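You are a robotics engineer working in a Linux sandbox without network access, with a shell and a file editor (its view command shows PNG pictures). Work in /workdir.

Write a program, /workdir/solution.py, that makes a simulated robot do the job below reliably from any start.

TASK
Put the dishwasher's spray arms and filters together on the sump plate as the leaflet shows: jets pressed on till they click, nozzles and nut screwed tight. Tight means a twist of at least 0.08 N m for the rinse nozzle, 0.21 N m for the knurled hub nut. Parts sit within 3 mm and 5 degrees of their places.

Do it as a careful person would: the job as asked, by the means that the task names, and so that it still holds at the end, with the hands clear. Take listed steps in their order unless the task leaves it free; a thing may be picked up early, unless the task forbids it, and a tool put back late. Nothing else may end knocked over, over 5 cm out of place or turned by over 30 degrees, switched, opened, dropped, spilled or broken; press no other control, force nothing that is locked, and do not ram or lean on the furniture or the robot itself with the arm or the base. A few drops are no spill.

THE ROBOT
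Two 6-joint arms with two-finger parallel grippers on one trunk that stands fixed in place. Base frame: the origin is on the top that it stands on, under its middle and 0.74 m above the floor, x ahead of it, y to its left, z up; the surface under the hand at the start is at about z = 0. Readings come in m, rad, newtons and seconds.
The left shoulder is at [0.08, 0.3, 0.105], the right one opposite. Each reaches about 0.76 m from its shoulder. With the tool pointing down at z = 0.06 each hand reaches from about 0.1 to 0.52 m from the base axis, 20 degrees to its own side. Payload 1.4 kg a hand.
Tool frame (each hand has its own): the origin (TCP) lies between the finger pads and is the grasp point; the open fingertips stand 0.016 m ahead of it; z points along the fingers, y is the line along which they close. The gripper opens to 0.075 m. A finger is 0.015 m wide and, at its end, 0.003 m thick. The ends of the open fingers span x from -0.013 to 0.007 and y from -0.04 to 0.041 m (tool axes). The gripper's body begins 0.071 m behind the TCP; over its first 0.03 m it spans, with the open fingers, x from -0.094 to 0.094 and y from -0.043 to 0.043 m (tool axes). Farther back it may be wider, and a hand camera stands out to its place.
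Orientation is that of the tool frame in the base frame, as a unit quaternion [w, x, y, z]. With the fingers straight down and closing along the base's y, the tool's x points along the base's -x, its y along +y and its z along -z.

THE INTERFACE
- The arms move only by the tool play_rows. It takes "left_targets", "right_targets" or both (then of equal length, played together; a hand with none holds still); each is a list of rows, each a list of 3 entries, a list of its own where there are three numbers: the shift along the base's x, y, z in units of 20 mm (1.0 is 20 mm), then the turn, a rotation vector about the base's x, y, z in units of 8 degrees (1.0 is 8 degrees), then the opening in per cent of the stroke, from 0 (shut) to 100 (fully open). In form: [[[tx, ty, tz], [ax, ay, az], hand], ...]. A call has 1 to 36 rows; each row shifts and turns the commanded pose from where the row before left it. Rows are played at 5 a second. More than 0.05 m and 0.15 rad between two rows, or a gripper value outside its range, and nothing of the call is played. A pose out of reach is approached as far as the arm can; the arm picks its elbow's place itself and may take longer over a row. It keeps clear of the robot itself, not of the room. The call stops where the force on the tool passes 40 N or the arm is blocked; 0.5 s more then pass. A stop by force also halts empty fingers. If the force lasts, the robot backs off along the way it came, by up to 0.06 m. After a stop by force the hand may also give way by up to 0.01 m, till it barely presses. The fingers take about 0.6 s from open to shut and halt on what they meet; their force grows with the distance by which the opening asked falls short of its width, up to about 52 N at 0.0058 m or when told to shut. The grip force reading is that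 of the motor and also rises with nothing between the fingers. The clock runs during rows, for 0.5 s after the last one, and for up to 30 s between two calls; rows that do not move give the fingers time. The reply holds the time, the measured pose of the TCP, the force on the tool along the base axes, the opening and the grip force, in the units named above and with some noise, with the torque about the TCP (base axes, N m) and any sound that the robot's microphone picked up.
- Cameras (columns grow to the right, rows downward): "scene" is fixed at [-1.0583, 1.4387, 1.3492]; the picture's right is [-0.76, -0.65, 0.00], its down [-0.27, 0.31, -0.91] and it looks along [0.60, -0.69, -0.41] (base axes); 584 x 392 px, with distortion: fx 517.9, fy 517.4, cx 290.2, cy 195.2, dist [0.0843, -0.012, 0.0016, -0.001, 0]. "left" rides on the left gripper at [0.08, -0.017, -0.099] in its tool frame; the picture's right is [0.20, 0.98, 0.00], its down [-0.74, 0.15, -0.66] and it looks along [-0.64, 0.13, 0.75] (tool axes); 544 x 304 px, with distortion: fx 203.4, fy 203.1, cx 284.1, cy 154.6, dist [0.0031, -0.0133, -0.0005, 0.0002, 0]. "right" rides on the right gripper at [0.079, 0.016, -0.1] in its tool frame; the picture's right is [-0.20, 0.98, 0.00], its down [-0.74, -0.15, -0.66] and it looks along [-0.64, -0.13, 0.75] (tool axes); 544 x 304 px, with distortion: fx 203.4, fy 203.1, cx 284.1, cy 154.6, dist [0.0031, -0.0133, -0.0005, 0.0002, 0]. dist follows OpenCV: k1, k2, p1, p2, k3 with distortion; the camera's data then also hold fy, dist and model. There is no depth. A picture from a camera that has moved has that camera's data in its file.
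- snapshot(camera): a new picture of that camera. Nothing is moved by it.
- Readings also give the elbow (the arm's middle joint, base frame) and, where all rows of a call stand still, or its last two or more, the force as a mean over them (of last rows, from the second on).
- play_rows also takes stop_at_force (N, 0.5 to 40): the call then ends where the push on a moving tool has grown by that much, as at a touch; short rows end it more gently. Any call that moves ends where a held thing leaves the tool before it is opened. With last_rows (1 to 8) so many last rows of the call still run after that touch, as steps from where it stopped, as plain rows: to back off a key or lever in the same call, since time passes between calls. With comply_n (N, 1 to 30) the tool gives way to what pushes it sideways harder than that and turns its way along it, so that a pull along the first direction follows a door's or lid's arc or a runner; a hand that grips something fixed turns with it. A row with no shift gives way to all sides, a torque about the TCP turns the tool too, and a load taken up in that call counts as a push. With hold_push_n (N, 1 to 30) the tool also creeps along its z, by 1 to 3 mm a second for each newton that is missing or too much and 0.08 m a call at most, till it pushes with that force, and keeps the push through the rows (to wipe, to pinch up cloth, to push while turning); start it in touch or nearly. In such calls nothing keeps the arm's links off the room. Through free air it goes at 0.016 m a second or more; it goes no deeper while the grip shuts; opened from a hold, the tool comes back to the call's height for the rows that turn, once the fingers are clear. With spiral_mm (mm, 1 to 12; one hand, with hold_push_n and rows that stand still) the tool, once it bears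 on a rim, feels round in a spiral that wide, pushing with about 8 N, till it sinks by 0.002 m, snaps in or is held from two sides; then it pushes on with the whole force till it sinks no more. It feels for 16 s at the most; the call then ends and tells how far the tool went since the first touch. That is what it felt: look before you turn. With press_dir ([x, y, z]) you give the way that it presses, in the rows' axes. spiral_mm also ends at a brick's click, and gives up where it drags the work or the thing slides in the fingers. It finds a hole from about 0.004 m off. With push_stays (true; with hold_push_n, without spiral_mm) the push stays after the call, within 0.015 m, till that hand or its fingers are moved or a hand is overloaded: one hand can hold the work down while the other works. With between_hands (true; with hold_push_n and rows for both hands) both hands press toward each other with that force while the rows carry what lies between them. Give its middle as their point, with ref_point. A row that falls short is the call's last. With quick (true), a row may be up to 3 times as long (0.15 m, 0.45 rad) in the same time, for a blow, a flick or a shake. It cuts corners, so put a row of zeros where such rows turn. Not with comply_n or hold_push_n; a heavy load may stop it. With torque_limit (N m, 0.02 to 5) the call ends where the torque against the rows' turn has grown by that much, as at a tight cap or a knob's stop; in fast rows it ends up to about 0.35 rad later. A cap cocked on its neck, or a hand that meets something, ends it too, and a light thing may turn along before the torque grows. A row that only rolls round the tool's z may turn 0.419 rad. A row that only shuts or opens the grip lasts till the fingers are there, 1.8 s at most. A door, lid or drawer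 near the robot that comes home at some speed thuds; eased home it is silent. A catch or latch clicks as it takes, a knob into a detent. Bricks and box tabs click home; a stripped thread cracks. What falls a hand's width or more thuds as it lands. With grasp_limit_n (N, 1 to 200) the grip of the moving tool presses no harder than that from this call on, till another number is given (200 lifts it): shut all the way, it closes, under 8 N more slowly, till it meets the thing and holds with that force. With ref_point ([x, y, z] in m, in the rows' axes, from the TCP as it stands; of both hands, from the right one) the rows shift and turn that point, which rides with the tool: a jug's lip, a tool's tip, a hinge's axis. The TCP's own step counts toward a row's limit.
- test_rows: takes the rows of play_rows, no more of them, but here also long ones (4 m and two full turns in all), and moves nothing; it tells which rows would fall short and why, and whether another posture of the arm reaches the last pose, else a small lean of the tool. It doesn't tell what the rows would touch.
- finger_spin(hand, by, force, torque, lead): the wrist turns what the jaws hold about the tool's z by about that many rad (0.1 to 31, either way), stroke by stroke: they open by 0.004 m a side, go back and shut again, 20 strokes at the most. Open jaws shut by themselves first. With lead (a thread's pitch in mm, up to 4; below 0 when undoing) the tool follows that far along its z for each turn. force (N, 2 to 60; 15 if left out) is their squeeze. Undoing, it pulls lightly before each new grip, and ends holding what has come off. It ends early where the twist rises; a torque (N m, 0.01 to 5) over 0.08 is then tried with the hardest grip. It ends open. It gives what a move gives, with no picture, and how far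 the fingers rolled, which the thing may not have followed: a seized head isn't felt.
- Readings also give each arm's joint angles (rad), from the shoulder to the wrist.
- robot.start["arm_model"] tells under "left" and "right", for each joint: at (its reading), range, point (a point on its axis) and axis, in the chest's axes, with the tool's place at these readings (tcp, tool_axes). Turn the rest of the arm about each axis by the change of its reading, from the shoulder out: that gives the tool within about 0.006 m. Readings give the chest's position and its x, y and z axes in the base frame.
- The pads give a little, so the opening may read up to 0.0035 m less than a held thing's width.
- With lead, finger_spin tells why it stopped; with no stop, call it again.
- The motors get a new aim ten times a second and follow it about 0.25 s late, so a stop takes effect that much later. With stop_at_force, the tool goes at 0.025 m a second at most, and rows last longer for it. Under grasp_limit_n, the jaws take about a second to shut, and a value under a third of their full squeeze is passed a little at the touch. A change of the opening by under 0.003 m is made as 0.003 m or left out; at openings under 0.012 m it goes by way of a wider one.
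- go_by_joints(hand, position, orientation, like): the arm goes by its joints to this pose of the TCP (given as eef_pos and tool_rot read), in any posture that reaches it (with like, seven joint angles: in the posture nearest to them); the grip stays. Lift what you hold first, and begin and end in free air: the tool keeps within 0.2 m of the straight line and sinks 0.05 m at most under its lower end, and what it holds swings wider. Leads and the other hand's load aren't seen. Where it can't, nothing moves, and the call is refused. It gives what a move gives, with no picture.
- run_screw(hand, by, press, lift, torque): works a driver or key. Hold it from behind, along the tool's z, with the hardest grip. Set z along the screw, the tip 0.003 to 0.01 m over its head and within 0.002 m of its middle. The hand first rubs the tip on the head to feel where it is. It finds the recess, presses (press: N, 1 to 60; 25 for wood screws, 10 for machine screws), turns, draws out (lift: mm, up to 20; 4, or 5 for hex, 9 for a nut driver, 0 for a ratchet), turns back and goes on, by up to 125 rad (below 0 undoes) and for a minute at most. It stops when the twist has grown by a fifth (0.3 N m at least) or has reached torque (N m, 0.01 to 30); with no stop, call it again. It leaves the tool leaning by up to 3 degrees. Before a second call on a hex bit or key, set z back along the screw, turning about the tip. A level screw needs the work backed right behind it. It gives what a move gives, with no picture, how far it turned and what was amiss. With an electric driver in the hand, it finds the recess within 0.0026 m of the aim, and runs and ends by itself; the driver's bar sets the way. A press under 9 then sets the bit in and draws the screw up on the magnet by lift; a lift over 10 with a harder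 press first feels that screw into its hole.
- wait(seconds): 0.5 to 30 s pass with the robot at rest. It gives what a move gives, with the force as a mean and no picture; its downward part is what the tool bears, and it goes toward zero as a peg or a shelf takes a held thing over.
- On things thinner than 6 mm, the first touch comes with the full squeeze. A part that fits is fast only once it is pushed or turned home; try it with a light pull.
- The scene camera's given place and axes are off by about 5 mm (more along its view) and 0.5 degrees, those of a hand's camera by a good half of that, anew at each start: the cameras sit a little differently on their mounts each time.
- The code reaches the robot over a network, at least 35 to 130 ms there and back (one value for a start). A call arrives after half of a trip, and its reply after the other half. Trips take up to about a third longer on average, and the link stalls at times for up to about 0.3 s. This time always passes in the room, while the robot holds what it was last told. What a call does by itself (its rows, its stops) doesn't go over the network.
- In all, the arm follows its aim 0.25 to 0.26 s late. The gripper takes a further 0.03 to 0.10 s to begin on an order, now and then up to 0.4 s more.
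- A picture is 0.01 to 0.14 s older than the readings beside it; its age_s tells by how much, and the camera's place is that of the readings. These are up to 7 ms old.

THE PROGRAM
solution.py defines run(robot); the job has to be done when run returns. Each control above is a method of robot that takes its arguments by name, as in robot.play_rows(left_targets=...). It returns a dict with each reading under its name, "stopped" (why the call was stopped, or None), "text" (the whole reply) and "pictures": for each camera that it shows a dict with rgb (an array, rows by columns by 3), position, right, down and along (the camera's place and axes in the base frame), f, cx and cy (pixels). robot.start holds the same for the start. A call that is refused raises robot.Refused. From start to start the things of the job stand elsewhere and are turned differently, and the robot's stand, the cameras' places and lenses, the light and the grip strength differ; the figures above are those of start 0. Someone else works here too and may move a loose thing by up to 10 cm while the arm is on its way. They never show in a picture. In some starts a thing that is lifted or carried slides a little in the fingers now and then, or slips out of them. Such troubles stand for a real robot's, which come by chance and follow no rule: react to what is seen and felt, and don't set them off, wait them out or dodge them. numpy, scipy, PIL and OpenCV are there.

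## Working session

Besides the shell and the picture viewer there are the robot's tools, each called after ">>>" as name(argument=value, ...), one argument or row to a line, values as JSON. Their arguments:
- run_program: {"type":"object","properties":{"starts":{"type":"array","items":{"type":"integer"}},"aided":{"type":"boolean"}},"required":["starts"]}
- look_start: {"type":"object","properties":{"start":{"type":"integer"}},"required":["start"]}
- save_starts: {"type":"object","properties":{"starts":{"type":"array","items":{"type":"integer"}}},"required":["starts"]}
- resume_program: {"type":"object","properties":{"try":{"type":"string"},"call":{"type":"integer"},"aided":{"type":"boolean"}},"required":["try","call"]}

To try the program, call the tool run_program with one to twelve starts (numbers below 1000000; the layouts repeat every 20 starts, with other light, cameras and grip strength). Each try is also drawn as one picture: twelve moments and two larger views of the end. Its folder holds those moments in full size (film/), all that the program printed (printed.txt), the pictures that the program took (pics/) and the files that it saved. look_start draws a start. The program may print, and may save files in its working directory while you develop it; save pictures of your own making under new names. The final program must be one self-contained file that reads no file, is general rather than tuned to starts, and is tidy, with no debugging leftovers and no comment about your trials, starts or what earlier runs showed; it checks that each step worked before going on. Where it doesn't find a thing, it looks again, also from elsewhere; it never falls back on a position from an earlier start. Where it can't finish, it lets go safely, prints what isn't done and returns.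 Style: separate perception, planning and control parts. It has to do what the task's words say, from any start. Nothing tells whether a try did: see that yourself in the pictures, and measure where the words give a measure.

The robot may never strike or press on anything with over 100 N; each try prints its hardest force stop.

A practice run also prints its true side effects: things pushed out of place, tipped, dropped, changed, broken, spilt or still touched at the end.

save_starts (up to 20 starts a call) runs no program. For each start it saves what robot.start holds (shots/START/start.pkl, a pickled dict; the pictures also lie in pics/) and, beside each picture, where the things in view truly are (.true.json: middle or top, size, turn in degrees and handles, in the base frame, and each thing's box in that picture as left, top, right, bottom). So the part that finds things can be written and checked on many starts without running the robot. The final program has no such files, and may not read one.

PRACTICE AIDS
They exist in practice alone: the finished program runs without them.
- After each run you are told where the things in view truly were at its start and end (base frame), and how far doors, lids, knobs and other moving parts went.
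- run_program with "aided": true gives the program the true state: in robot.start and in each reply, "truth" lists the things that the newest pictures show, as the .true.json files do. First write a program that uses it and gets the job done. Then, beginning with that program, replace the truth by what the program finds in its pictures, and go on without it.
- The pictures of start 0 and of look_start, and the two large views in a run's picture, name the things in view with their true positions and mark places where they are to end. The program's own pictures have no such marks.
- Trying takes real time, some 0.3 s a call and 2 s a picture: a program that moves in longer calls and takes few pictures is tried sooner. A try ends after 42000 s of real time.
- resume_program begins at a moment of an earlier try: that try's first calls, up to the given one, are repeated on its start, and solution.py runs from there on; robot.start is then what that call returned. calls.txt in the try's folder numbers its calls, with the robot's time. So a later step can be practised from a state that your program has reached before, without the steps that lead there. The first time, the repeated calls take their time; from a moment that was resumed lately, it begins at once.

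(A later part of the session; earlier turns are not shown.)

```bash
cd /workdir; cat src/60_planner.py
```

```text
# ======================================================================== planning

PAD = np.array([1., 0., 8.])    # where the pads hold a part, in the tool frame


def tool_pose(point, heading, lean):
    """The tool with its pads at the point, closing level, and leaning toward the heading. Takes arrays too."""
    heading, lean = np.broadcast_arrays(heading, lean)
    turn = Rotation.from_euler('ZY', np.stack([heading, np.pi - lean], -1).reshape(-1, 2)).as_matrix()
    result = np.zeros((*heading.shape, 4, 4))
    result[..., :3, :3], result[..., 3, 3] = turn.reshape(*heading.shape, 3, 3), 1
    result[..., :3, 3] = point - result[..., :3, :3] @ PAD
    return result


def heading_of(tool):
    return np.arctan2(-tool[..., 0, 1], tool[..., 1, 1])


def lean_of(tool):
    return np.arctan2(-tool[..., 2, 0], -tool[..., 2, 2])


def shifted(poses, shift):
    result = np.array(poses)
    result[..., :3, 3] += shift
    return result


def upturned(part):
    """Whether it is a spray arm that lies on its studs."""
    return part.shape in SPRAY_ARMS and tilt_of(part.pose()) > 120 * DEG


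class Grip:
    """How a kind of part is held: its width, how high the fingertips end, and how its flats repeat."""

    def __init__(self, width, tips, period=0.):
        self.width, self.tips, self.period, self.opening = width, tips, period, width + 13
        self.gaps = width - 3, width + 2.5                      # between which the fingers should shut on it
        self.upset = spread(1.5, (0, 0, 3 * bool(period)))      # how far that may move it
        self.centring, self.slack = .1, 3                       # how well that centres it; how far off the pads may be

    def tools(self, where, heading, lean):
        """The tool's poses on a part that has this pose."""
        height = self.tips + (FINGERTIP - PAD[2]) * np.cos(lean) + (7 - PAD[0]) * np.abs(np.sin(lean))
        return where @ tool_pose(np.multiply.outer(height, UP), heading - yaw_of(where), lean)

    def headings(self, where):
        return yaw_of(where) + np.arange(0, 2 * np.pi - 1e-6, self.period or 15 * DEG)

    def depth(self, shape):
        """How far the fingers reach down beside the part."""
        return shape.height - self.tips

    def centre(self, pad):
        """The point of the part that ends up midway between the pads, if these are at this point of it."""
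        return pad * UP

    def rolls(self, part, tool):
        """How far the part may roll about its x axis as the fingers shut."""
        return [0.]


class BodyGrip(Grip):
    """A grip across a part however it lies, a little above a point in it."""

    def __init__(self, part, point, heading, rise):
        tool = tool_pose(transform(part.pose(), point), heading, 0)
        points = transform(inverse(tool) @ part.pose(), part.shape.points)
        super().__init__(np.ptp(points[np.abs(points[:, 0]) < 12, 1]), None)
        self.point, self.rise = np.array(point), rise
        self.gaps = .55 * self.width, self.width + 6
        self.upset = spread(1.5, (3, 1.5, 1.5)) if part.shape in SPRAY_ARMS else spread(2, 5)
        self.centring, self.slack = .6, max(3, part.shape.reach / 15)

    def tools(self, where, heading, lean):
        return tool_pose(transform(where, self.point) + self.rise * UP, heading, lean)

    def depth(self, shape):
        return min(self.width / 2 + 8, 25)

    def centre(self, pad):
        return self.point

    def rolls(self, part, tool):
        """A spray arm may stay on its edges, or roll until the pads lie on any two of its faces."""
        _, y, z = tool[:3, 1] @ part.pose()[:3, :3]
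        return [0., *wrap(np.arctan2(z, y) + np.arange(4 * (part.shape in SPRAY_ARMS)) * np.pi / 2)]


GRIPS = {CUP: Grip(15.2, 31), PIPE: Grip(23.2, 74), BUSH: Grip(31.8, 3), WASH_ARM: Grip(39.6, 3, np.pi),
         JET: Grip(15.8, 4.5), SLEEVE: Grip(25.2, 9), RINSE_ARM: Grip(29, 2.5, np.pi),
         NOZZLE: Grip(16.9, 4, np.pi / 3), COLLAR: Grip(27.6, 1.5), NUT: Grip(31, 4)}


class Thread:
    """How a part is screwed on. The twists are in newton metres beyond the joints' friction."""

    START = 40 * DEG    # the turn with which it takes hold

    def __init__(self, turns, push, snug, tight, step):
        self.turn, self.push, self.snug, self.tight, self.step = turns * 2 * np.pi, push, snug, tight, step


THREADS = {NOZZLE: Thread(3, push=1, snug=.12, tight=.18, step=2 * DEG),
           NUT: Thread(6, push=3, snug=.18, tight=.34, step=1.5 * DEG)}


class Seat:
    """Where a part belongs: a pose on another thing.

    On its way down the part can catch at the heights of the `ledges`, and it stays at `rest` until it is fastened.
    The hand takes it down to `low`. A seat on a spray arm has that arm's own seat as its `carrier`.
    """

    def __init__(self, shape, on, local, ledges, rest=0., low=-3., carrier=None):
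        self.shape, self.on, self.local, self.carrier = shape, on, local, carrier
        self.ledges, self.entry, self.rest, self.low = ledges, ledges[0], rest, low
        self.clear()

    def clear(self):
        self.part, self.fastened, self.turned, self.stops = None, False, 0., []

    def pose(self):
        return self.on.pose() @ self.local

    @property
    def misalignment(self):
        """How far the spray arm on this seat has to turn to point the right way."""
        return wrap(yaw_of(self.local) - yaw_of(self.part.local), np.pi)


class Plan:
    """Which hand takes a part with which grip, how it leans, and its headings when taking and when fitting it.

    To screw, the hand turns from `swing` on one side of the fitting heading to as far on the other.
    """

    def __init__(self, cost, part, side, lean, taking, fitting=None, swing=0., grip=None):
        self.cost, self.part, self.side, self.grip = cost, part, side, grip or GRIPS[part.shape]
        self.lean, self.taking, self.fitting, self.swing = lean, taking, fitting, swing

    def resembles(self, other):
        return self.side == other.side and self.swing == other.swing and abs(self.lean - other.lean) < 8 * DEG


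class Planner:
    """Chooses grasps, viewpoints and paths from what the scene knows. It moves nothing."""

    LEANS = np.arange(0, 51, 5) * DEG
    STEP = 10 * DEG
    ROOM = 18.  # kept from everything on the way
    BENCH = (130, -190, 0), (200, 190, 0)           # the free table between the robot and the plate
    SIGHTLINE = rotation([0, -25 * DEG, 0]) @ UP    # in the tool frame; the camera sees past the fingers this way

    def __init__(self, scene):
        self.scene, self.unseen = scene, [(UNSEEN, np.eye(4))]

    def _obstacles(self, ignoring):
        return (self.unseen + self.scene.fixtures
                + [(SHOULDER, upright(*hand.kinematics.base[:2])) for hand in self.scene.hands.values()]
                + [(thing.shape, thing.pose()) for thing in self.scene.things if thing not in ignoring])

    def clearance(self, hand, tools, gap, ignoring=(), loaded=False):
        """How near the hand, and what it holds if loaded, comes to anything at each of these poses."""
        load = [thing for thing in self.scene.things if thing.rides_on(hand.tool)]
        bodies, obstacles = [(hand_shapes(hand.side, gap)[1], tools)], self._obstacles([*ignoring, *load])
        if loaded:
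            bodies += [(thing.shape, tools @ thing.local) for thing in load]
            obstacles += [(hand_shapes(other.side, other.gap)[1], other.tool.pose())
                          for other in self.scene.hands.values() if other is not hand]
        result = np.full(len(tools), 60.)
        for body, poses in bodies:
            points = body.points @ np.swapaxes(poses[:, :3, :3], 1, 2) + poses[:, None, :3, 3]
            result = np.minimum(result, points[..., 2].min(1))
            low, high = points.min(1), points.max(1)
            for obstacle, where in obstacles:
                others = transform(where, obstacle.points)
                near = np.all((others.min(0) < high + 25) & (others.max(0) > low - 25), axis=1)
                if near.any():
                    inward = obstacle.distance(transform(inverse(where), points[near])).min(1)
                    outward = body.distance((others - poses[near, None, :3, 3]) @ poses[near, :3, :3]).min(1)
                    result[near] = np.min([result[near], inward, outward], axis=0)
        return result

    def _costs(self, hand, tools, rises, gap, ignoring=(), least_room=.5):
        """What speaks against each tool pose, which must also be reached when risen by each of the rises."""
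        postures, margins = hand.posture_for(np.array([shifted(tools, rise * UP) for rise in rises]))
        margins, costs = margins.min(0), np.full(len(tools), np.inf)
        reach = length(tools[:, :2, 3] - hand.kinematics.base[:2])
        able = margins > 3 * DEG
        if able.any():
            room = self.clearance(hand, shifted(tools[able], rises[0] * UP), gap, ignoring)
            costs[able] = (np.where(room > least_room, 3 / room.clip(.5, 10), np.inf)
                           + 15 * DEG / margins[able].clip(0, .35)
                           + .5 * postures[0, able, 5] ** 2 + (reach[able] / 400) ** 2)
        return costs + (lean_of(tools) / (28 * DEG)) ** 2

    def _best_headings(self, hand, part, where, rises, swing=0.):
        """For each lean, the cost of holding the part at this pose with the best heading, and that heading."""
        grip, steps = GRIPS[part.shape], round(swing / self.STEP)
        headings = np.arange(0, 2 * np.pi - 1e-6, self.STEP) if swing else grip.headings(where)
        heading, lean = (each.ravel() for each in np.meshgrid(headings, self.LEANS))
        costs = self._costs(hand, grip.tools(where, heading, lean), rises, grip.opening, [part], 3. if swing else .5)
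        costs = np.mean([np.roll(costs.reshape(len(self.LEANS), -1), k, 1) for k in range(-steps, steps + 1)], axis=0)
        return costs.min(1), headings[costs.argmin(1)]

    def _plans(self, part, side, costs, takings, fittings, swing=0.):
        return [Plan(cost, part, side, *rest, swing) for cost, *rest in zip(costs, self.LEANS, takings, fittings)
                if np.isfinite(cost)]

    def bringings(self, parts, seat):
        """The ways to bring one of these parts, if it stands nearly upright, to the seat."""
        swing, plans = Thread.START / 2 * (seat.shape in THREADS), []
        for side, hand in self.scene.hands.items():
            fitting_costs, fittings = self._best_headings(hand, parts[0], seat.pose(),
                                                          (max(seat.low, 0), seat.entry + 12), swing)
            for part in (part for part in parts if tilt_of(part.pose()) < 25 * DEG):
                costs, takings = self._best_headings(hand, part, part.pose(), (1.5, 30))
                plans += self._plans(part, side, costs + fitting_costs, takings, fittings, swing)
        return plans

    def fastenings(self, seat):
        """The ways to press or screw the part on this seat. Every stroke begins with the fingers on two flats."""
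        swings, plans = {60 * DEG: 0, 30 * DEG: 3} if seat.shape in THREADS else {0: 0}, []
        for (side, hand), (swing, extra) in product(self.scene.hands.items(), swings.items()):
            costs, fittings = self._best_headings(hand, seat.part, seat.pose(), (seat.low, 25), swing)
            past_flats = (fittings + swing - yaw_of(seat.part.pose())) % (GRIPS[seat.shape].period or 1e-9)
            takings = fittings + swing - past_flats
            plans += self._plans(seat.part, side, costs + extra, takings, fittings, swing)
        return plans

    def pickups(self, part):
        """The ways to pick up a part that has fallen over or lies awkwardly, leaning toward its foot."""
        shape, where, plans = part.shape, part.pose(), []
        long, leans = shape in SPRAY_ARMS, np.arange(-50, 51, 10) * DEG
        axis = where[:3, 0 if long else 2]
        headings = np.arctan2(axis[1], axis[0]) + np.arange(0, 360, 30 if axis[2] > .9 else 180) * DEG
        height = shape.solids[0].points()[:, 2].mean() if long else max(.4 * shape.height, shape.height - 30)
        points = [(share * shape.reach, 0, height)
                  for share in ((0,) if not long else (.6, -.6, .8, -.8) if upturned(part) else (0, .3, -.3, .7, -.7))]
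        for (side, hand), point, heading, rise in product(self.scene.hands.items(), points, headings, (0, 3)):
            grip = BodyGrip(part, point, heading, rise)
            tools = grip.tools(where, heading, leans)
            slants = np.arccos(np.clip(-tools[:, :3, 2] @ where[:3, 2], -1, 1)) * (not upturned(part))
            costs = (self._costs(hand, tools, (1.5, 30), grip.opening, [part])
                     + (slants / (30 * DEG)) ** 2 + abs(point[0]) / 40 + rise / 4)
            plans += [Plan(cost, part, side, lean, heading, grip=grip)
                      for cost, lean in zip(costs, leans) if np.isfinite(cost)]
        return plans

    def set_downs(self, hand, part, opening, count=1500):
        """Tool poses, the best first, that set the held part on a free spot of the table, as upright as may be."""
        random, shape, up = self.scene.random, part.shape, part.pose()[:3, 2]
        righting = np.cross(up, UP) / max(length(up[:2]), 1e-9) * tilt_of(part.pose())
        turns = (Rotation.from_rotvec(random.uniform(0, 2 * np.pi, (count, 1)) * UP)
                 * Rotation.from_rotvec(random.uniform(.4, 1.4, (count, 1)).clip(None, 1) * righting))
        tools = np.tile(np.eye(4), (count, 1, 1))
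        tools[:, :3, :3] = turns.as_matrix() @ hand.tool.pose()[:3, :3]
        tools[:, :3, 3] = random.uniform(*self.BENCH, (count, 3)) - tools[:, :3, :3] @ part.local[:3, 3]
        points = np.vstack([transform(part.local, shape.points), hand_shapes(hand.side, opening)[0].points])
        tools[:, 2, 3] = 2 - (tools[:, 2, :3] @ points.T).min(1)
        poses = tools @ part.local
        patches = shape.patch @ np.swapaxes(poses[:, :3, :3], 1, 2) + poses[:, None, :3, 3]
        room = np.min([other.distance(transform(inverse(there), patches)).min(1)
                       for other, there in self._obstacles([part])], axis=0)
        tools, poses, room = (each[(room > 25) & (tools[:, 2, 2] < -.5)] for each in (tools, poses, room))
        costs = (self._costs(hand, tools, (0, 28), opening) + 120 / room.clip(25, 70)
                 + (np.arccos(poses[:, 2, 2].clip(-1, 1)) / (6 * DEG)) ** 2)
        return tools[np.argsort(costs)[:np.isfinite(costs).sum()]]

    def handovers(self, giver, taker, part, count=3000):
        """The ways, the best first, to pass a spray arm on: the giver's pose, and the taker's in the part's frame."""
        random, grip = self.scene.random, GRIPS[part.shape]
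        poses = np.tile(np.eye(4), (count, 1, 1))
        poses[:, :3, :3] = Rotation.random(count, random).as_matrix()
        poses[:, :3, 3] = random.uniform((180, -80, 200), (340, 80, 340), (count, 3))
        holds = grip.tools(np.eye(4), random.integers(2, size=count) * np.pi, random.integers(5, size=count) * 5 * DEG)
        givings, backed = poses @ inverse(part.local), pose(place=-45 * UP)
        margins = np.min([hand.posture_for(np.array([tools, tools @ backed]))[1]
                          for hand, tools in ((giver, givings), (taker, poses @ holds))], axis=(0, 1))
        fingers = hand_shapes(taker.side, grip.opening)[0].points
        for i in np.argsort(poses[:, 2, 3] / 600 - margins.clip(None, .5)):
            room = hand_shapes(giver.side, giver.gap)[1].distance(transform(part.local @ holds[i], fingers)).min()
            if margins[i] > 5 * DEG and room > 12:
                yield givings[i], holds[i]

    def nudges(self, seats, axis, angle):
        """The ways to turn a spray arm about its axis with the fingers around the part on one of these seats."""
        plans = []
        for seat, (side, hand) in ((seat, each) for seat in seats for each in self.scene.hands.items()):
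            grip, riders = GRIPS[seat.shape], [thing for thing in self.scene.things if thing.rides_on(seat.on)]
            along = yaw_of(seat.pose()) + np.array([-25, 0, 25, 155, 180, 205]) * DEG
            heading, lean = (each.ravel() for each in np.meshgrid(along, self.LEANS))
            tools = grip.tools(seat.pose(), heading, lean)
            costs = (self._costs(hand, tools, (0, 30), grip.opening, [seat.part])
                     + self._costs(hand, turned(tools, axis, angle * UP), (0, 30), grip.opening, riders))
            plans += [Plan(cost, seat.part, side, *rest) for cost, *rest in zip(costs, lean, heading, heading + angle)
                      if np.isfinite(cost)]
        return plans

    def views(self, hand, point):
        """Tool poses from which the camera looks down on the point, each from another side."""
        heading, lean, height = (each.ravel() for each in np.meshgrid(
            np.arange(24) * 15 * DEG, np.arange(0, 31, 10) * DEG, point[2] + np.array([135, 180])))
        tools = tool_pose(np.multiply.outer(height, UP), heading, lean)
        eyes, rays = (tools @ hand.camera.local)[:, :3, 3], tools[:, :3, :3] @ self.SIGHTLINE
        tools = shifted(tools, point - eyes - rays * ((point[2] - eyes[:, 2]) / rays[:, 2])[:, None])
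        costs = self._costs(hand, tools, (0,), hand.gap, least_room=self.ROOM) + (height < point[2] + 150) * .3
        costs[length(tools[:, :2, 3] - hand.kinematics.base[:2]) < 140] = np.inf
        while np.isfinite(costs).any():
            best = costs.argmin()
            yield tools[best]
            costs += 3 * np.exp(-(wrap(heading - heading[best]) / (35 * DEG)) ** 2)
            costs[best] = np.inf

    def _detours(self, hand, posture):
        """The posture itself, and others above it, nearer to the shoulder, or farther from the trunk."""
        tool = hand.tool_at(posture)
        point, heading, lean = transform(tool, PAD), heading_of(tool), lean_of(tool)
        inward = np.r_[hand.kinematics.base[:2] - point[:2], 0]
        shifts = [rise * UP + back * inward for rise, back in
                  ((20, 0), (45, 0), (80, 0), (120, 0), (170, 0), (40, .2), (90, .2), (150, .3))]
        detours = [posture]
        for shift in shifts + [(25, 0, 70), (40, 0, 140)] * bool(point[0] < self.BENCH[1][0]):
            tools = tool_pose(point + shift, heading, lean + np.arange(0, 41, 8) * DEG)
            postures, margins = hand.posture_for(tools, np.tile(posture, (len(tools), 1)))
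            detours += list(postures[margins > DEG][:1])
        return detours

    def _ways_out(self, hand, start, least_room, count=150):
        """The start itself; then ever longer ways of small random steps, by which to get out of a tight place."""
        random, ways, origin = self.scene.random, [(0., [start])], hand.tool_at(start)[:3, 3]
        for _ in range(25):
            yield ways[-1][1]
            stems = [ways[int(len(ways) * share ** .2)][1] for share in random.random(count)]
            tips = np.array([stem[-1] for stem in stems])
            tools = hand.tool_at(tips) @ [twist(step) for step in random.standard_normal((count, 6)) * spread(9, 3)]
            postures, margins = hand.posture_for(tools, tips)
            room = np.min([self.clearance(hand, each, hand.gap, loaded=True)
                           for each in (tools, hand.tool_at((tips + postures) / 2))], axis=0)
            merits = length(tools[:, :3, 3] - origin) / 4 + tools[:, 2, 3] / 2 + room.clip(None, 25)
            possible = np.flatnonzero((margins > DEG) & (room > least_room))
            ways += [(merits[i], stems[i] + [postures[i]]) for i in possible]
            ways.sort(key=lambda way: way[0])

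    def path(self, hand, goal):
        """Postures through which the hand, with what it holds, gets to the goal posture untouched."""
        start = hand.joints.posture
        ends = hand.tool_at(np.array([start, goal]))
        end_room = self.clearance(hand, ends, hand.gap, loaded=True)
        known = {}

        def is_free(a, b, growth):
            """Whether the room along a stretch grows by so much with the distance from the path's ends."""
            key = a.tobytes() + b.tobytes()
            if key not in known:
                tools = hand.tool_at(np.linspace(a, b, int(length(b - a) / .03) + 3))
                known[key] = (length(tools[:, None, :3, 3] - ends[:, :3, 3]),
                              self.clearance(hand, tools, hand.gap, loaded=True))
            distances, room = known[key]
            return np.all(room >= (end_room - 1 + growth * distances).min(1).clip(None, self.ROOM))

        arrivals = self._detours(hand, goal)
        for way in self._ways_out(hand, start, min(end_room[0] - 1, 4)):
            departures = self._detours(hand, way[-1])
            routes = [(way[-1], a, b, goal) for a in departures for b in arrivals]
            routes.sort(key=lambda route: length(np.diff(route, axis=0)).sum())
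            for growth, route in product((.15, .06, .02), routes):
                if all(is_free(route[i], route[i + 1], growth) for i in (2, 0, 1)):
                    return way[1:] + [b for a, b in zip(route, route[1:]) if a is not b] or [goal]
            if sum(is_free(way[-1], a, .02) for a in departures) > 6:
                break
        raise Trouble('there is no free way for the %s hand' % hand.side)
```

```bash
cd /workdir; cat src/40_scene.py; cat dev/drops.py; cat tmp/t1.sh; cat tmp/rp.py
```

```text
# ======================================================================== perception: the scene

def spread(shift, turn):
    """Six standard deviations: of a shift (one number or three), and of a turn in degrees (likewise)."""
    return np.r_[np.broadcast_to(shift, 3), np.broadcast_to(turn, 3) * DEG]


class Frame:
    """A pose within a parent frame, whose six errors are part of the scene's Kalman filter."""

    def __init__(self, scene, parent, local, deviation):
        self.parent, self.local, self.index = parent, local, scene.enrol(self, deviation)

    def own_pose(self, error):
        return self.local @ twist(error)

    def own_twists(self):
        return adjoint(self.pose())

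    def absorb(self, error):
        self.local = self.own_pose(error)

    def pose(self, errors=None):
        """The pose in the base frame, or what it would be with these corrections."""
        own = self.own_pose(np.zeros(6) if errors is None else errors[self.index])
        return own if self.parent is None else self.parent.pose(errors) @ own

    def twists(self, size):
        """How each error of the scene moves this frame, as twists in the base frame."""
        result = np.zeros((6, size)) if self.parent is None else self.parent.twists(size)
        result[:, self.index] += self.own_twists()
        return result

    def rides_on(self, frame):
        return self is frame or (self.parent is not None and self.parent.rides_on(frame))

    @property
    def place(self):
        return self.pose()[:3, 3]


class Joints(Frame):
    """The tool as the joint readings place it; its errors are the readings' offsets."""

    def __init__(self, scene, parent, kinematics):
        super().__init__(scene, parent, None, np.array([.5, .7, .7, 2.2, 2.2, 2.2]) * DEG)
        self.kinematics, self.posture, self.offsets = kinematics, kinematics.home, np.zeros(6)

    def own_pose(self, error):
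        return self.kinematics.tool(self.posture + self.offsets + error)

    def own_twists(self):
        return adjoint(self.parent.pose()) @ self.kinematics.jacobian(self.posture + self.offsets, np.zeros(3))

    def absorb(self, error):
        self.offsets = self.offsets + error


class Thing(Frame):
    """A frame with a shape: the plate, a tray, a part or a hand's fingers."""

    def __init__(self, scene, shape, parent=None):
        super().__init__(scene, parent, np.eye(4), spread(.01, .01))
        self.shape = shape
        self.fit, self.seen = 1., 0.    # how well it matched the last picture, and what share of it was in view


class Hand:
    """Where an arm's tool and camera truly are, given its readings."""

    WANDER = spread(.8, .25)    # the error that changes from posture to posture

    def __init__(self, scene, start, side):
        self.scene, self.side, self.kinematics = scene, side, Kinematics(start, side)
        self.base = Frame(scene, None, np.eye(4), spread(15, (.5, .9, .3)))
        self.joints = Joints(scene, self.base, self.kinematics)
        self.flange = Frame(scene, self.joints, np.eye(4), spread((1, 1, 2), .1))
        self.tool = Frame(scene, self.flange, np.eye(4), self.WANDER)
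        mount = inverse(self.kinematics.home_tool) @ Picture(start['pictures'][side]).read_pose
        self.camera = Frame(scene, self.tool, pose(place=-2 * UP) @ mount, spread(2.5, .25))
        self.gap = 1000 * start[side + '_finger_gap']
        self.fingers = Thing(scene, hand_shapes(side, self.gap)[0], self.tool)
        scene.constrain(self.tool, None, spread(3, 90))

    def follow(self, posture, gap):
        """Takes in a new reading."""
        travel = length(posture - self.joints.posture)
        if travel > 3e-4:
            kept = np.exp(-(travel + .015) / .6)
            self.tool.local = twist(kept * untwist(self.tool.local))
            self.scene.loosen(self.tool, np.sqrt(1 - kept ** 2) * self.WANDER, kept)
        self.joints.posture = posture
        if abs(gap - self.gap) > .3:
            self.gap, self.fingers.shape = gap, hand_shapes(self.side, gap)[0]

    def tool_at(self, posture):
        """The tool's true pose at these readings."""
        return (self.base.local @ self.kinematics.tool(posture + self.joints.offsets)
                @ self.flange.local @ self.tool.local)

    def posture_for(self, goal, near=None):
        """The readings at which the tool truly is at the goal, and their margin to the joints' limits."""
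        goal = inverse(self.base.local) @ goal @ inverse(self.flange.local @ self.tool.local)
        posture, found = self.kinematics.solve(goal, None if near is None else near + self.joints.offsets)
        posture = posture - self.joints.offsets
        return posture, np.where(found, self.kinematics.margin(posture), -1.)


class Sight:
    """The edges of one thing that a camera should see."""

    def __init__(self, picture, camera, shape, where, screens):
        edges = shape.edges(transform(inverse(where), camera[:3, 3]))
        relative = inverse(camera) @ where
        points = transform(relative, edges[:, :3])
        pixels = picture.project(points)
        stretch = picture.project(points + .1 * edges[:, 3:] @ relative[:3, :3].T) - pixels
        visible = ~shape.hides(*self.rays(camera, where, transform(where, edges[:, :3])))
        whole = max(visible.sum(), 1)
        visible &= picture.contains(pixels) & (length(points[:, :2]) < 1.6 * points[:, 2]) & (length(stretch) > .01)
        for other, there in screens:
            if visible.any():
                eye, rays = self.rays(camera, there, transform(where, edges[visible, :3]))
                if length(np.cross(rays / length(rays)[:, None], eye)).min() < np.hypot(other.reach, other.height):
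                    visible[visible] = ~other.hides(eye, rays, skin=-1. if other.name == 'hand' else 0.)
        self.share = visible.sum() / whole
        self.own_points, self.points = edges[visible, :3], points[visible]
        self.normals = stretch[visible, ::-1] * [1, -1] / length(stretch[visible])[:, None]
        self.weights = np.minimum(length(stretch[visible]) * 10 / 3, 1)

    @staticmethod
    def rays(camera, where, points):
        eye = transform(inverse(where), camera[:3, 3])
        return eye, transform(inverse(where), points) - eye

    def gradients(self, picture, points):
        """How far a twist of the thing, in the camera's frame, moves each edge along its normal."""
        motions = (picture.project(points + .01 * np.eye(3)[:, None]) - picture.project(points)) / .01
        slopes = np.einsum('kni,ni->nk', motions, self.normals)
        return np.c_[slopes, np.cross(points, slopes)]

    def match(self, picture, points):
        return self.weights @ picture.support(picture.project(points), self.normals, 0) / max(self.weights.sum(), 4)


def best_shift(picture, points, normals, weights, twists, scales, random):
    """Searches a normal distribution for the motion of the points that best lays them on the picture's edges.

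    One standard deviation of each unknown gives each point a twist, and moves it by about `scales` pixels.
    """
    moves = (twists[:, :3] + np.cross(twists[:, 3:], points[:, :, None], axis=1)).transpose(2, 0, 1)

    def scores(trials, level):
        pixels = picture.project(points + np.tensordot(trials, moves, 1))
        return picture.support(pixels, normals, level) @ weights - (trials ** 2).sum(-1) / 4

    effort = np.clip(np.log(np.prod(np.maximum(scales, 1))) / 5, .25, 1.5)
    trials = 1.3 * random.standard_normal((int(1500 * effort), len(scales)))
    trials = trials[np.argsort(-scores(trials, 1 + int(length(scales) > 12)))]
    for step, level, keep in ((3, 1, 48), (2, 1, 36), (1.4, 1, 24), (1.4, 1, 16), (1, 0, 12), (.7, 0, 6), (.5, 0, 4)):
        trials = trials[:int(np.ceil(keep * effort)), None]
        tries = random.standard_normal((len(trials), int(100 / keep ** .5), len(scales)))
        tries *= np.minimum(step / scales, .6) * (random.random(tries.shape) < 2.5 / len(scales))
        trials = np.concatenate([trials, trials + tries], axis=1)
        score = scores(trials, level)
        trials = trials[np.arange(len(trials)), score.argmax(1)][np.argsort(-score.max(1))]
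    return trials[0]


class Scene:
    """A Kalman filter over the poses of all things and the errors of both arms."""

    def __init__(self, start):
        self.frames, self.things, self.covariance = [], [], np.zeros((0, 0))
        self.fixtures = [(TRUNK, np.eye(4))]    # shapes and poses of what is only to be kept clear of
        self.random = np.random.default_rng(0)
        self.hands = {side: Hand(self, start, side) for side in ('left', 'right')}

    @property
    def size(self):
        return len(self.covariance)

    def remember(self):
        """The present state, for `recall` to return to."""
        return self.covariance.copy(), list(self.things), [(frame, dict(vars(frame))) for frame in self.frames]

    def recall(self, memory):
        covariance, things, states = memory
        self.covariance, self.things, self.frames = covariance.copy(), list(things), [frame for frame, _ in states]
        for frame, state in states:
            vars(frame).update(state)

    def enrol(self, frame, deviation):
        index = slice(self.size, self.size + 6)
        self.covariance = np.pad(self.covariance, (0, 6))
        self.covariance[index, index] = np.diag(deviation ** 2)
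        self.frames.append(frame)
        return index

    def stand(self, thing, where, deviation, seen_from):
        """Takes a thing to stand here, as it was seen from a frame whose own place is less certain."""
        self.put(thing, None, where, deviation * [0, 0, 1, 1, 1, 0] + spread((40, 40, 0), (0, 0, 20)))
        self.constrain(thing, seen_from, deviation + spread((0, 0, 99), (99, 99, 0)))
        if thing not in self.things:
            self.things.append(thing)

    @property
    def loose(self):
        """The parts that are neither held nor on a seat."""
        return [thing for thing in self.things if thing.parent is None and thing.shape not in FLOORS]

    def lose(self, thing):
        """The thing is not where it was thought to be; that place is kept as the first to search."""
        self.reparent(thing, None)
        self.things.remove(thing)

    def loosen(self, frame, deviation, kept=1., axes=np.eye(4)):
        """Makes a frame's pose less certain, as when it may have moved along and about these axes of its own."""
        self.covariance[frame.index] *= kept
        self.covariance[:, frame.index] *= kept
        self.covariance[frame.index, frame.index] += (adjoint(axes) * deviation) @ (adjoint(axes) * deviation).T

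    def relative_twists(self, frame, reference):
        twists = frame.twists(self.size) - (0 if reference is None else reference.twists(self.size))
        return adjoint(inverse(frame.pose())) @ twists

    def constrain(self, frame, reference, deviation, miss=np.zeros(6)):
        """Takes in that a frame's pose relative to another is off by `miss`, give or take the deviation."""
        rows = self.relative_twists(frame, reference)
        gain = self.covariance @ rows.T @ np.linalg.inv(rows @ self.covariance @ rows.T + np.diag(deviation ** 2))
        self.covariance = self.covariance - gain @ rows @ self.covariance
        self._correct(gain @ miss)

    def reparent(self, thing, parent):
        """From now on the thing moves with another frame."""
        change = np.eye(self.size)
        change[thing.index] = self.relative_twists(thing, parent)
        self.covariance = change @ self.covariance @ change.T
        thing.local = thing.pose() if parent is None else inverse(parent.pose()) @ thing.pose()
        thing.parent = parent

    def put(self, thing, parent, local, deviation):
        """Forgets where the thing was, and takes it to be here."""
        thing.parent, thing.local = parent, local
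        self.loosen(thing, deviation, kept=0.)

    def _correct(self, errors):
        for frame in self.frames:
            frame.absorb(errors[frame.index])

    def floor(self, points):
        """The points, set down on the table, a tray or the plate."""
        result = np.asarray(points) * [1., 1, 0]
        for thing in self.things:
            if thing.shape in FLOORS:
                inside = np.abs(transform(inverse(thing.pose()), result)) < thing.shape.box[1]
                result[..., 2] += FLOORS[thing.shape] * inside[..., :2].all(-1)
        return result

    def _sights(self, picture, hand, things, errors):
        camera = hand.camera.pose(errors)
        screens = {thing: (thing.shape, thing.pose(errors))
                   for thing in self.things + [hand.fingers for hand in self.hands.values()]}
        sights = {}
        for thing in things:
            others = [screen for other, screen in screens.items() if other is not thing and other.shape is not TRAY]
            sight = Sight(picture, camera, *screens[thing], others)
            if sight.weights.sum() > 3:
                sights[thing] = sight
        return sights

    def _align(self, picture, sights, twists):
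        """Coarse corrections, sought along the few directions in which the picture may differ most."""
        values, vectors = np.linalg.eigh(self.covariance)
        root = vectors * np.sqrt(values.clip(0))
        effect = np.zeros((self.size, self.size))
        for thing, sight in sights.items():
            rows = sight.gradients(picture, sight.points) * np.sqrt(sight.weights / sight.weights.sum())[:, None]
            effect += (twists[thing] @ root).T @ (rows.T @ rows) @ twists[thing] @ root
        values, vectors = np.linalg.eigh(effect / np.sqrt(max(len(sights), 1)))
        large = np.flatnonzero(values > .12)[-10:]
        if values[-1] < .4:
            return np.zeros(self.size)
        modes, scales = root @ vectors[:, large], np.sqrt(values[large])
        samples = []
        for thing, sight in sights.items():
            every = slice(0, None, 1 + len(sight.points) // (900 // (len(sights) + 5)))
            weights = sight.weights[every] * 4 * np.sqrt(sight.weights.sum()) / sight.weights[every].sum()
            samples.append((sight.points[every], sight.normals[every], weights,
                            np.repeat([twists[thing] @ modes], len(weights), axis=0)))
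        return modes @ best_shift(picture, *map(np.concatenate, zip(*samples)), scales, self.random)

    def _refine(self, picture, hand, sights, twists, errors):
        """Fine corrections, their covariance, and how well each thing then matches."""
        for reach in (3, 2.5, 2, 2, 1.5, 1.5):
            information, pull, fits = np.zeros((self.size, self.size)), np.zeros(self.size), {}
            camera = inverse(hand.camera.pose(errors))
            for thing, sight in sights.items():
                points = transform(camera @ thing.pose(errors), sight.own_points)
                offsets, strength = picture.nearest_edges(picture.project(points), sight.normals, reach)
                weights = sight.weights * np.minimum(strength / 10, 1) ** 2 / (1 + (3 * offsets / reach) ** 2) ** 2
                fits[thing] = sight.match(picture, points)
                trust = np.clip(fits[thing] / .15 - .7, 0 if reach < 2.5 else .5, 1)
                weights *= trust * min(1, 2 / np.sqrt(weights.sum() + 1e-9)) / .3 ** 2
                rows = sight.gradients(picture, points)
                information += twists[thing].T @ (rows.T @ (rows * weights[:, None])) @ twists[thing]
                pull += twists[thing].T @ (rows.T @ (weights * offsets))
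            covariance = np.linalg.solve(np.eye(self.size) + self.covariance @ information, self.covariance)
            errors = covariance @ (pull + information @ errors)
        return errors, (covariance + covariance.T) / 2, fits

    def observe(self, picture, hand, attempts=1):
        """Fits the things to a picture from this hand, and notes on each how well it matched."""
        things = self.things + [hand.fingers]
        expected = self._sights(picture, hand, things, None)
        to_camera, camera_twists = adjoint(inverse(hand.camera.pose())), hand.camera.twists(self.size)
        twists = {thing: to_camera @ (thing.twists(self.size) - camera_twists) for thing in things}
        results = []
        for _ in range(attempts):
            errors = self._align(picture, expected, twists)
            sights = self._sights(picture, hand, things, errors) if errors.any() else expected
            errors, covariance, fits = self._refine(picture, hand, sights, twists, errors)
            merit = sum(fit * np.sqrt(sights[thing].weights.sum()) for thing, fit in fits.items())
            results.append((merit, errors, covariance, fits, sights))
        _, errors, self.covariance, fits, sights = max(results, key=lambda result: result[0])
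        self._correct(errors)
        for thing in things:
            thing.fit, thing.seen = (fits[thing], sights[thing].share) if thing in sights else (thing.fit, 0.)

    def reconsider(self, picture, hand, thing, deviation, axes=np.eye(4)):
        """Takes a thing to have moved within the deviation, if it then matches the picture clearly better."""
        before, fit = self.remember(), thing.fit
        self.loosen(thing, deviation, axes=axes)
        self.observe(picture, hand, attempts=3)
        if thing.fit < max(fit + .07, .22):
            self.recall(before)
"""dev: forced drops"""
from wrap import *
def drop(job,seat,share,seed,tilt=0):
    """takes a part, carries it some of the way and opens the hand"""
    rnd=np.random.default_rng(seed); ins=Fitting.insert
    def insert(f):
        arm=f.arm; arm.lift(28); path=[arm.posture]+f.station.planner.path(arm.hand,arm.posture_for(f._holding(seat.entry+12),None))
        s=np.r_[0,np.cumsum(length(np.diff(path,axis=0)))]; at=share*s[-1]
        end=np.array([np.interp(at,s,c) for c in np.transpose(path)])
        arm.travel([p for p,x in zip(path[1:],s[1:]) if x<at]+[end])
        if tilt:
            for _ in range(30):
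                goal=turned(shifted(arm.tool,15*UP),f.part.place,rotation([0,0,rnd.uniform(0,7)])@[tilt*DEG,0,0])
                if arm.hand.posture_for(goal)[1]>3*DEG and f.station.planner.clearance(arm.hand,goal[None],arm.hand.gap,loaded=True)[0]>8 and f.station.tries_to_go(arm,goal): break
        dbg.say('DROP',f.part.shape.name,'at',f.part.place.round())
        arm.open(f.grip.width+4); arm.open(f.grip.width+4); f.scene.lose(f.part); raise Dropped()
    Fitting.insert=insert
    try: job.persist(job.fill,seat)
    except Dropped: pass
    finally: Fitting.insert=ins
class Dropped(Exception): pass
def series(index,shares,tilts=None,seed=0):
    def body(job):
        seat=job.seats[index]
        for k,share in enumerate(shares): drop(job,seat,share,seed+k,tilts[k] if tilts else 0)
        job.persist(job.fill,seat); job.persist(job.fasten,seat)
    return body
def again(index,then):
    """forgets where the part of this seat's kind lies, then goes on"""
    def body(job):
        S=job.seats[index].shape; seated=[s.part for s in job.seats]
        for p in job.parts:
            if p.shape is S and p not in seated and p in job.scene.things: job.scene.lose(p); break
        then(job)
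    return body
def after_slip(index,spot,stale=(),more=0):
    """the seats before this one are done; the part of this one has been dropped near the spot"""
    def body(job):
        st,sc=job.station,job.scene; lost=job.parts[index]; done=job.parts[:index]
        seek=Station.seek
        def first(s,things,spots,*a,**k):
            for seat,part in zip(job.seats,done):
                sc.things.append(part); sc.put(part,seat.on,seat.local,spread(.3,.3)); seat.part,seat.fastened=part,True
            Station.seek=seek; seek(s,[t for t in things if t is not lost and t not in done],spots,*a,**k)
        Station.seek=first
        st.survey(job.plate,job.parts); lost.local=upright(*spot,0)
        for a,b in stale:
            t=min(sc.loose,key=lambda t:length(t.place[:2]-a)); t.local=upright(*b,t.place[2])
        job.persist(job.fill,job.seats[index])
        for seat in job.seats[index+1:index+1+more]: job.persist(job.fill,seat); job.persist(job.fasten,seat)
    return body
#!/bin/bash
# last run's trace, briefly
d=$(ls -d /workdir/runs/*/ | tail -1); grep -v "studs\|spray scan\|STEP\| aim \|felt rise" $d/trace.txt | uniq -f2 | cut -c1-${1:-210} | sed 's/the commanded pose is now the measured one//; s/  */ /g'
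"""open-loop replay of a logged run from a saved state"""
from f1 import *
import os
class End(Exception): pass
class Fake:
    Refused=End
    def __init__(s,run,start,call):
        d='/workdir/runs/%03d_start%d'%(run,start); first=int(open(d+'/first.txt').read()) if os.path.exists(d+'/first.txt') else 0
        s.log=pickle.load(open(d+'/log.pkl','rb')); s.first=first; s.i=call-first
        files=sorted((f for f in glob.glob(d+'/pics/*.png') if '/000_' not in f and 'scene' not in f),key=lambda f:int(os.path.basename(f).split('_')[0]))
        snaps=[i for i,x in enumerate(s.log) if x[0]=='snapshot']; s.files=dict(zip(snaps[::-1],files[::-1]))
    def play_rows(s,**k):
        if s.log[s.i+1][0]=='play_rows': s.i+=1
        j=s.i
        while s.log[j][0]=='snapshot': j-=1
        return s.log[j][2]
    def snapshot(s,camera):
        while s.log[s.i+1][0]!='snapshot': s.i+=1; s.link._take(s.log[s.i][2])
        s.i+=1; r=s.log[s.i][2]
        return {**r,'pictures':{camera:{**r['pictures'][camera],'rgb':cv2.imread(s.files[s.i])[:,:,::-1]}}}
    def truth(s,name):
        return truth([x[2].get('truth',[]) for x in s.log[max(s.i-3,0):s.i+1]],name)
def job_at(run,start,call):
    job=load('/workdir/runs/%03d_start%d/state_%d.pkl'%(run,start,call)); f=Fake(run,start,call)
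    job.station.link.robot=f; f.link=job.station.link; return job,f
```

```bash
cd /workdir; cat dev/wrap.py; ls 046_start27; head -c 6000 046_start27/printed.txt
```

```text
"""dev harness: runs sol.run with tracing"""
import sys; sys.path.insert(0,'/workdir/dev')
import dbg
from dbg import *
import sol, traceback, os
def harness(robot,resume=None,body=None,fresh=None):
    rec=Rec(robot); out=open('trace.txt','w'); looks=[]; t0=time.process_time()
    call=lambda: rec.first+len(rec.log)-1
    def now():
        for n,k,r in rec.log[::-1]:
            if 't' in r: return r['t']
    def say(*a): print('[%d %.0fs]'%(call(),now()),*a,file=out,flush=True)
    dbg.say=say
    def truth(thing):
        for n,k,r in rec.log[:-8:-1]:
            T=[t for t in r.get('truth',[]) if t['name']==thing.shape.name]
            if T:
                t=min(T,key=lambda t:length(np.array(t['centre'][:2])*1e3-thing.place[:2]))
                return '(true %s z%s yaw %s tilt %s)'%(np.array(t['centre'][:2])*1e3,np.array(t['foot_top_z'])*1e3,t['yaw'],t['tilt'])
        return ''
    def patch(cls,name,after=None,before=None):
        f0=getattr(cls,name)
        def f(self,*a,**k):
            if before: before(self,*a,**k)
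            try: r=f0(self,*a,**k)
            except Trouble as e:
                if not getattr(e,'said',0) and not isinstance(e,Snug): say('  TROUBLE in',name,':',e); e.said=1
                raise
            if after: after(self,r,*a,**k)
            return r
        setattr(cls,name,f)
    def note(sc,r,pic,hand,*a,**k):
        if looks and looks[-1][0]==call(): looks.pop()
        looks.append((call(),hand.side,hand.camera.pose(),hand.tool.pose(),hand.gap,[(t.shape.name,t.pose(),t.fit,t.seen) for t in sc.things]))
    patch(Scene,'observe',note)
    st={}
    def rb(sc,pic,hand,thing,*a,**k): st['r']=(thing.pose(),thing.fit)
    def ra(sc,r,pic,hand,thing,*a,**k):
        note(sc,r,pic,hand)
        if thing.fit!=st['r'][1]: say('  reconsidered',thing.shape.name,'%.2f->%.2f'%(st['r'][1],thing.fit),untwist(inverse(st['r'][0])@thing.pose())*[1,1,1,57,57,57])
    patch(Scene,'reconsider',ra,rb)
    def heard(l,r,*a,**k):
        s=[x[:150] for x in sounds(l.reply) if x and 'torque grew' not in x and 'stops so far' not in x.lower()]
        if s: say('  robot:',s)
    patch(Link,'play',heard)
    F=lambda f:'fit %.2f/%.2f on %.2f/%.2f'%(f.part.fit,f.part.seen,f.seat.on.fit,f.seat.on.seen)
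    rel=lambda f:untwist(inverse(f.seat.pose())@f.part.pose())*[1,1,1,57,57,57]
    patch(Station,'find_base',lambda s,r,arm,thing,*a,**k:say('base',arm.side,thing.shape.name,thing.place,'%.2f'%thing.fit))
    patch(sol,'identify',lambda sc,r,views,things,fallen,least:say('identify',len(views),'views:',' '.join('%s(%d,%d)'%(t.shape.name.split()[-1][:3],*t.place[:2])+fallen*(' middle %s tilt %.0f rating %s %s'%(transform(t.pose(),t.shape.height/2*UP).round(),tilt_of(t.pose())/DEG,st.get('rating'),truth(t))) if t in sc.things else t.shape.name+' MISSING '+truth(t) for t in things)),
          lambda sc,views,things,fallen,least:fallen and dbg._P(open('views_%d.pkl'%call(),'wb')).dump((sc,views,things,[r.get('truth',[]) for n,k,r in rec.log[-8:]])))
    patch(sol,'studs_evidence',lambda s,r,*a:say('  studs %.2f'%r))
    patch(Fitting,'hand_over',lambda f,r:say(' handed over to',f.arm.side,'gap %.1f fit %.2f'%(f.arm.hand.gap,f.part.fit),f.part.place.round(),truth(f.part)))
    patch(Find,'enter',lambda f,r,*a:st.update(rating='%.2f%s'%(f.rating,'F'*f.fallen)))
    patch(Fitting,'set_down',lambda f,r:f.held and f.part is not f.seat.part and say(' set down at',f.part.place.round(),'tilt %.0f lean %.0f'%(tilt_of(f.part.pose())/DEG,tilt_of(f.arm.tool)/DEG),truth(f.part)))
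    patch(Fitting,'__init__',lambda f,r,*a:say(' plan',f.plan.side,'cost %.1f lean %.0f take %.0f fit %.0f swing %.0f'%(f.plan.cost,f.plan.lean/DEG,wrap(f.plan.taking)/DEG,wrap(f.plan.fitting or 0)/DEG,f.plan.swing/DEG),'from',f.part.place.round()))
    patch(Fitting,'_check_part',lambda f,r:st.setdefault('c',[]).append('%.2f/%.2f'%(f.part.fit,f.part.seen)))
    patch(Fitting,'_look_at_grip',lambda f,r,v:(note(f.scene,r,None,v.hand),say('  grip seen by',v.side,'gap %.1f roll %.0f tilt %.0f fit %.2f/%.2f'%(f.arm.hand.gap,r/DEG,tilt_of(f.part.pose())/DEG,f.part.fit,f.part.seen),truth(f.part)) if isinstance(f.grip,BodyGrip) else st.setdefault('c',[]).append('grip')))
    def sb(s,pic,arm,seat): st['sp']=(seat.part.fit,seat.part.seen,seat.misalignment)
    def sa(s,r,pic,arm,seat):
        note(s.scene,r,pic,arm.hand)
        if st['sp'][0]<.33 or st['sp'][1]<.1: say('  spray scan',r,'%.2f/%.2f %.1f -> %.2f/%.2f %.1f'%(*st['sp'][:2],st['sp'][2]/DEG,seat.part.fit,seat.part.seen,seat.misalignment/DEG),truth(seat.part))
    patch(Station,'shows_spray_arm',sa,sb)
    patch(Fitting,'take',lambda f,r:say(' took',st.pop('c',0),'gap %.1f'%f.arm.hand.gap,'fit %.2f'%f.part.fit,'in hand',transform(inverse(f.arm.tool),f.part.place)))
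    patch(Fitting,'_hover',lambda f,r,rise,aim:say(' aim',np.array(aim)[:2],'at',rel(f)[:5],F(f),truth(f.part),truth(f.seat.on)))
    patch(Fitting,'_felt_rise',lambda f,r:say('  felt rise %.1f'%r,truth(f.part)))
    patch(Fitting,'_feel_round',None,lambda f,rise,aim:say('  feel round at %.1f'%rise))
    patch(Fitting,'_deepen',None,lambda f,d:say('  lowered False, deepen %.1f'%d) if sys._getframe(2).f_code.co_name=='_pass' else 0)
    patch(Fitting,'press',lambda f,r:say(' pressed',st.get('F'),truth(f.part)))
    patch(Arm,'follow',lambda a,r,goals,force=0,*x,**k:st.update(F=max(force,st.get('F',0))))
    patch(Fitting,'_stroke',lambda f,r,*a:st.setdefault('s',[]).append('%d/%.2f/%s'%(f._angle/DEG,f.arm.twist,truth(f.seat.on).split('yaw ')[-1].split('.')[0] if f.seat.carrier else '')))
    patch(Fitting,'screw',lambda f,r:say(' tight %.2f'%r,'after %.0f'%(f.seat.turned/DEG),' '.join(st.pop('s',[])),truth(f.part)))
    patch(Fitting,'confirm',lambda f,r:say(' placed',rel(f),F(f),'support',untwist(f.seat.on.local)[3:]/DEG,truth(f.part),truth(f.seat.on) if f.seat.carrier else ''))
    for n in ('insert','let_go'): patch(Fitting,n)
    def step(job,seat,what):
        if seat.part and (what=='fill' or seat.fastened) or what=='fasten' and not seat.part: return
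        st.clear(); n=save_state(job,rec) if not os.path.exists('state_%d.pkl'%call()) else call()
        say('STEP',job.seats.index(seat),seat.shape.name,what,'cpu %.0f'%(time.process_time()-t0))
    patch(Job,'fill',None,lambda j,s:step(j,s,'fill')); patch(Job,'fasten',None,lambda j,s:step(j,s,'fasten'))
    patch(Job,'nudge',lambda j,r,seat,plan:say(' nudged to %.1f'%(seat.misalignment/DEG),'fit %.2f'%seat.part.fit,truth(seat.part)),lambda j,seat,plan:say(' nudge',seat.shape.name,'%.1f'%(seat.misalignment/DEG),plan.side,'lean %.0f'%(plan.lean/DEG)))
    patch(Job,'inspect',lambda j,r:say('inspected',[round(s.misalignment/DEG,1) for s in j.spray_seats],' '.join('%.2f'%s.part.fit for s in j.seats)))
    class Stop(Exception): pass
    seek0=Station.seek
    def seek(*a,**k):
        try: return seek0(*a,**k)
        except Trouble as e: raise Stop(str(e))
    Station.seek=seek
    patch(Scene,'lose',lambda sc,r,t:sys._getframe(2).f_code.co_name=='examine' and say('  contradicted',t.shape.name,t.place.round()))
    patch(Job,'align'); patch(Station,'go')
    try:
        if resume:
            job=load_state(*resume[:2],rec,*resume[2:]); job.station.link.robot=rec; open('first.txt','w').write(str(resume[1]))
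            job.station.spray_seats=job.spray_seats
            for seat in job.seats: seat.stops=getattr(seat,'stops',[])
            if body: return body(job)
            Station.survey=lambda *a:None; sol.Job=lambda robot:job
        if fresh:
            start,first=fresh; rec.first=first; open('first.txt','w').write(str(first))
            now_=rec.start; rec.start=pickle.load(open('/workdir/shots/%d/start.pkl'%start,'rb'))
            job=Job(rec); feed(job.scene,now_); job.station.link.reply=now_
            for side,arm in job.station.arms.items(): arm.command=arm.kinematics.tool(arm.posture); arm.opening=min(75.,max(arm.hand.gap,1.))
            return body(job)
        sol.run(rec)
    except (Stop,Trouble) as e: say('STOP',e); print('dev stop:',e)
    except Exception: say('CRASH',traceback.format_exc()); raise
    finally:
        say('END cpu %.0f'%(time.process_time()-t0)); rec.save(); pickle.dump(looks,open('looks.pkl','wb'))ls: cannot access '046_start27': No such file or directory
head: cannot open '046_start27/printed.txt' for reading: No such file or directory
```

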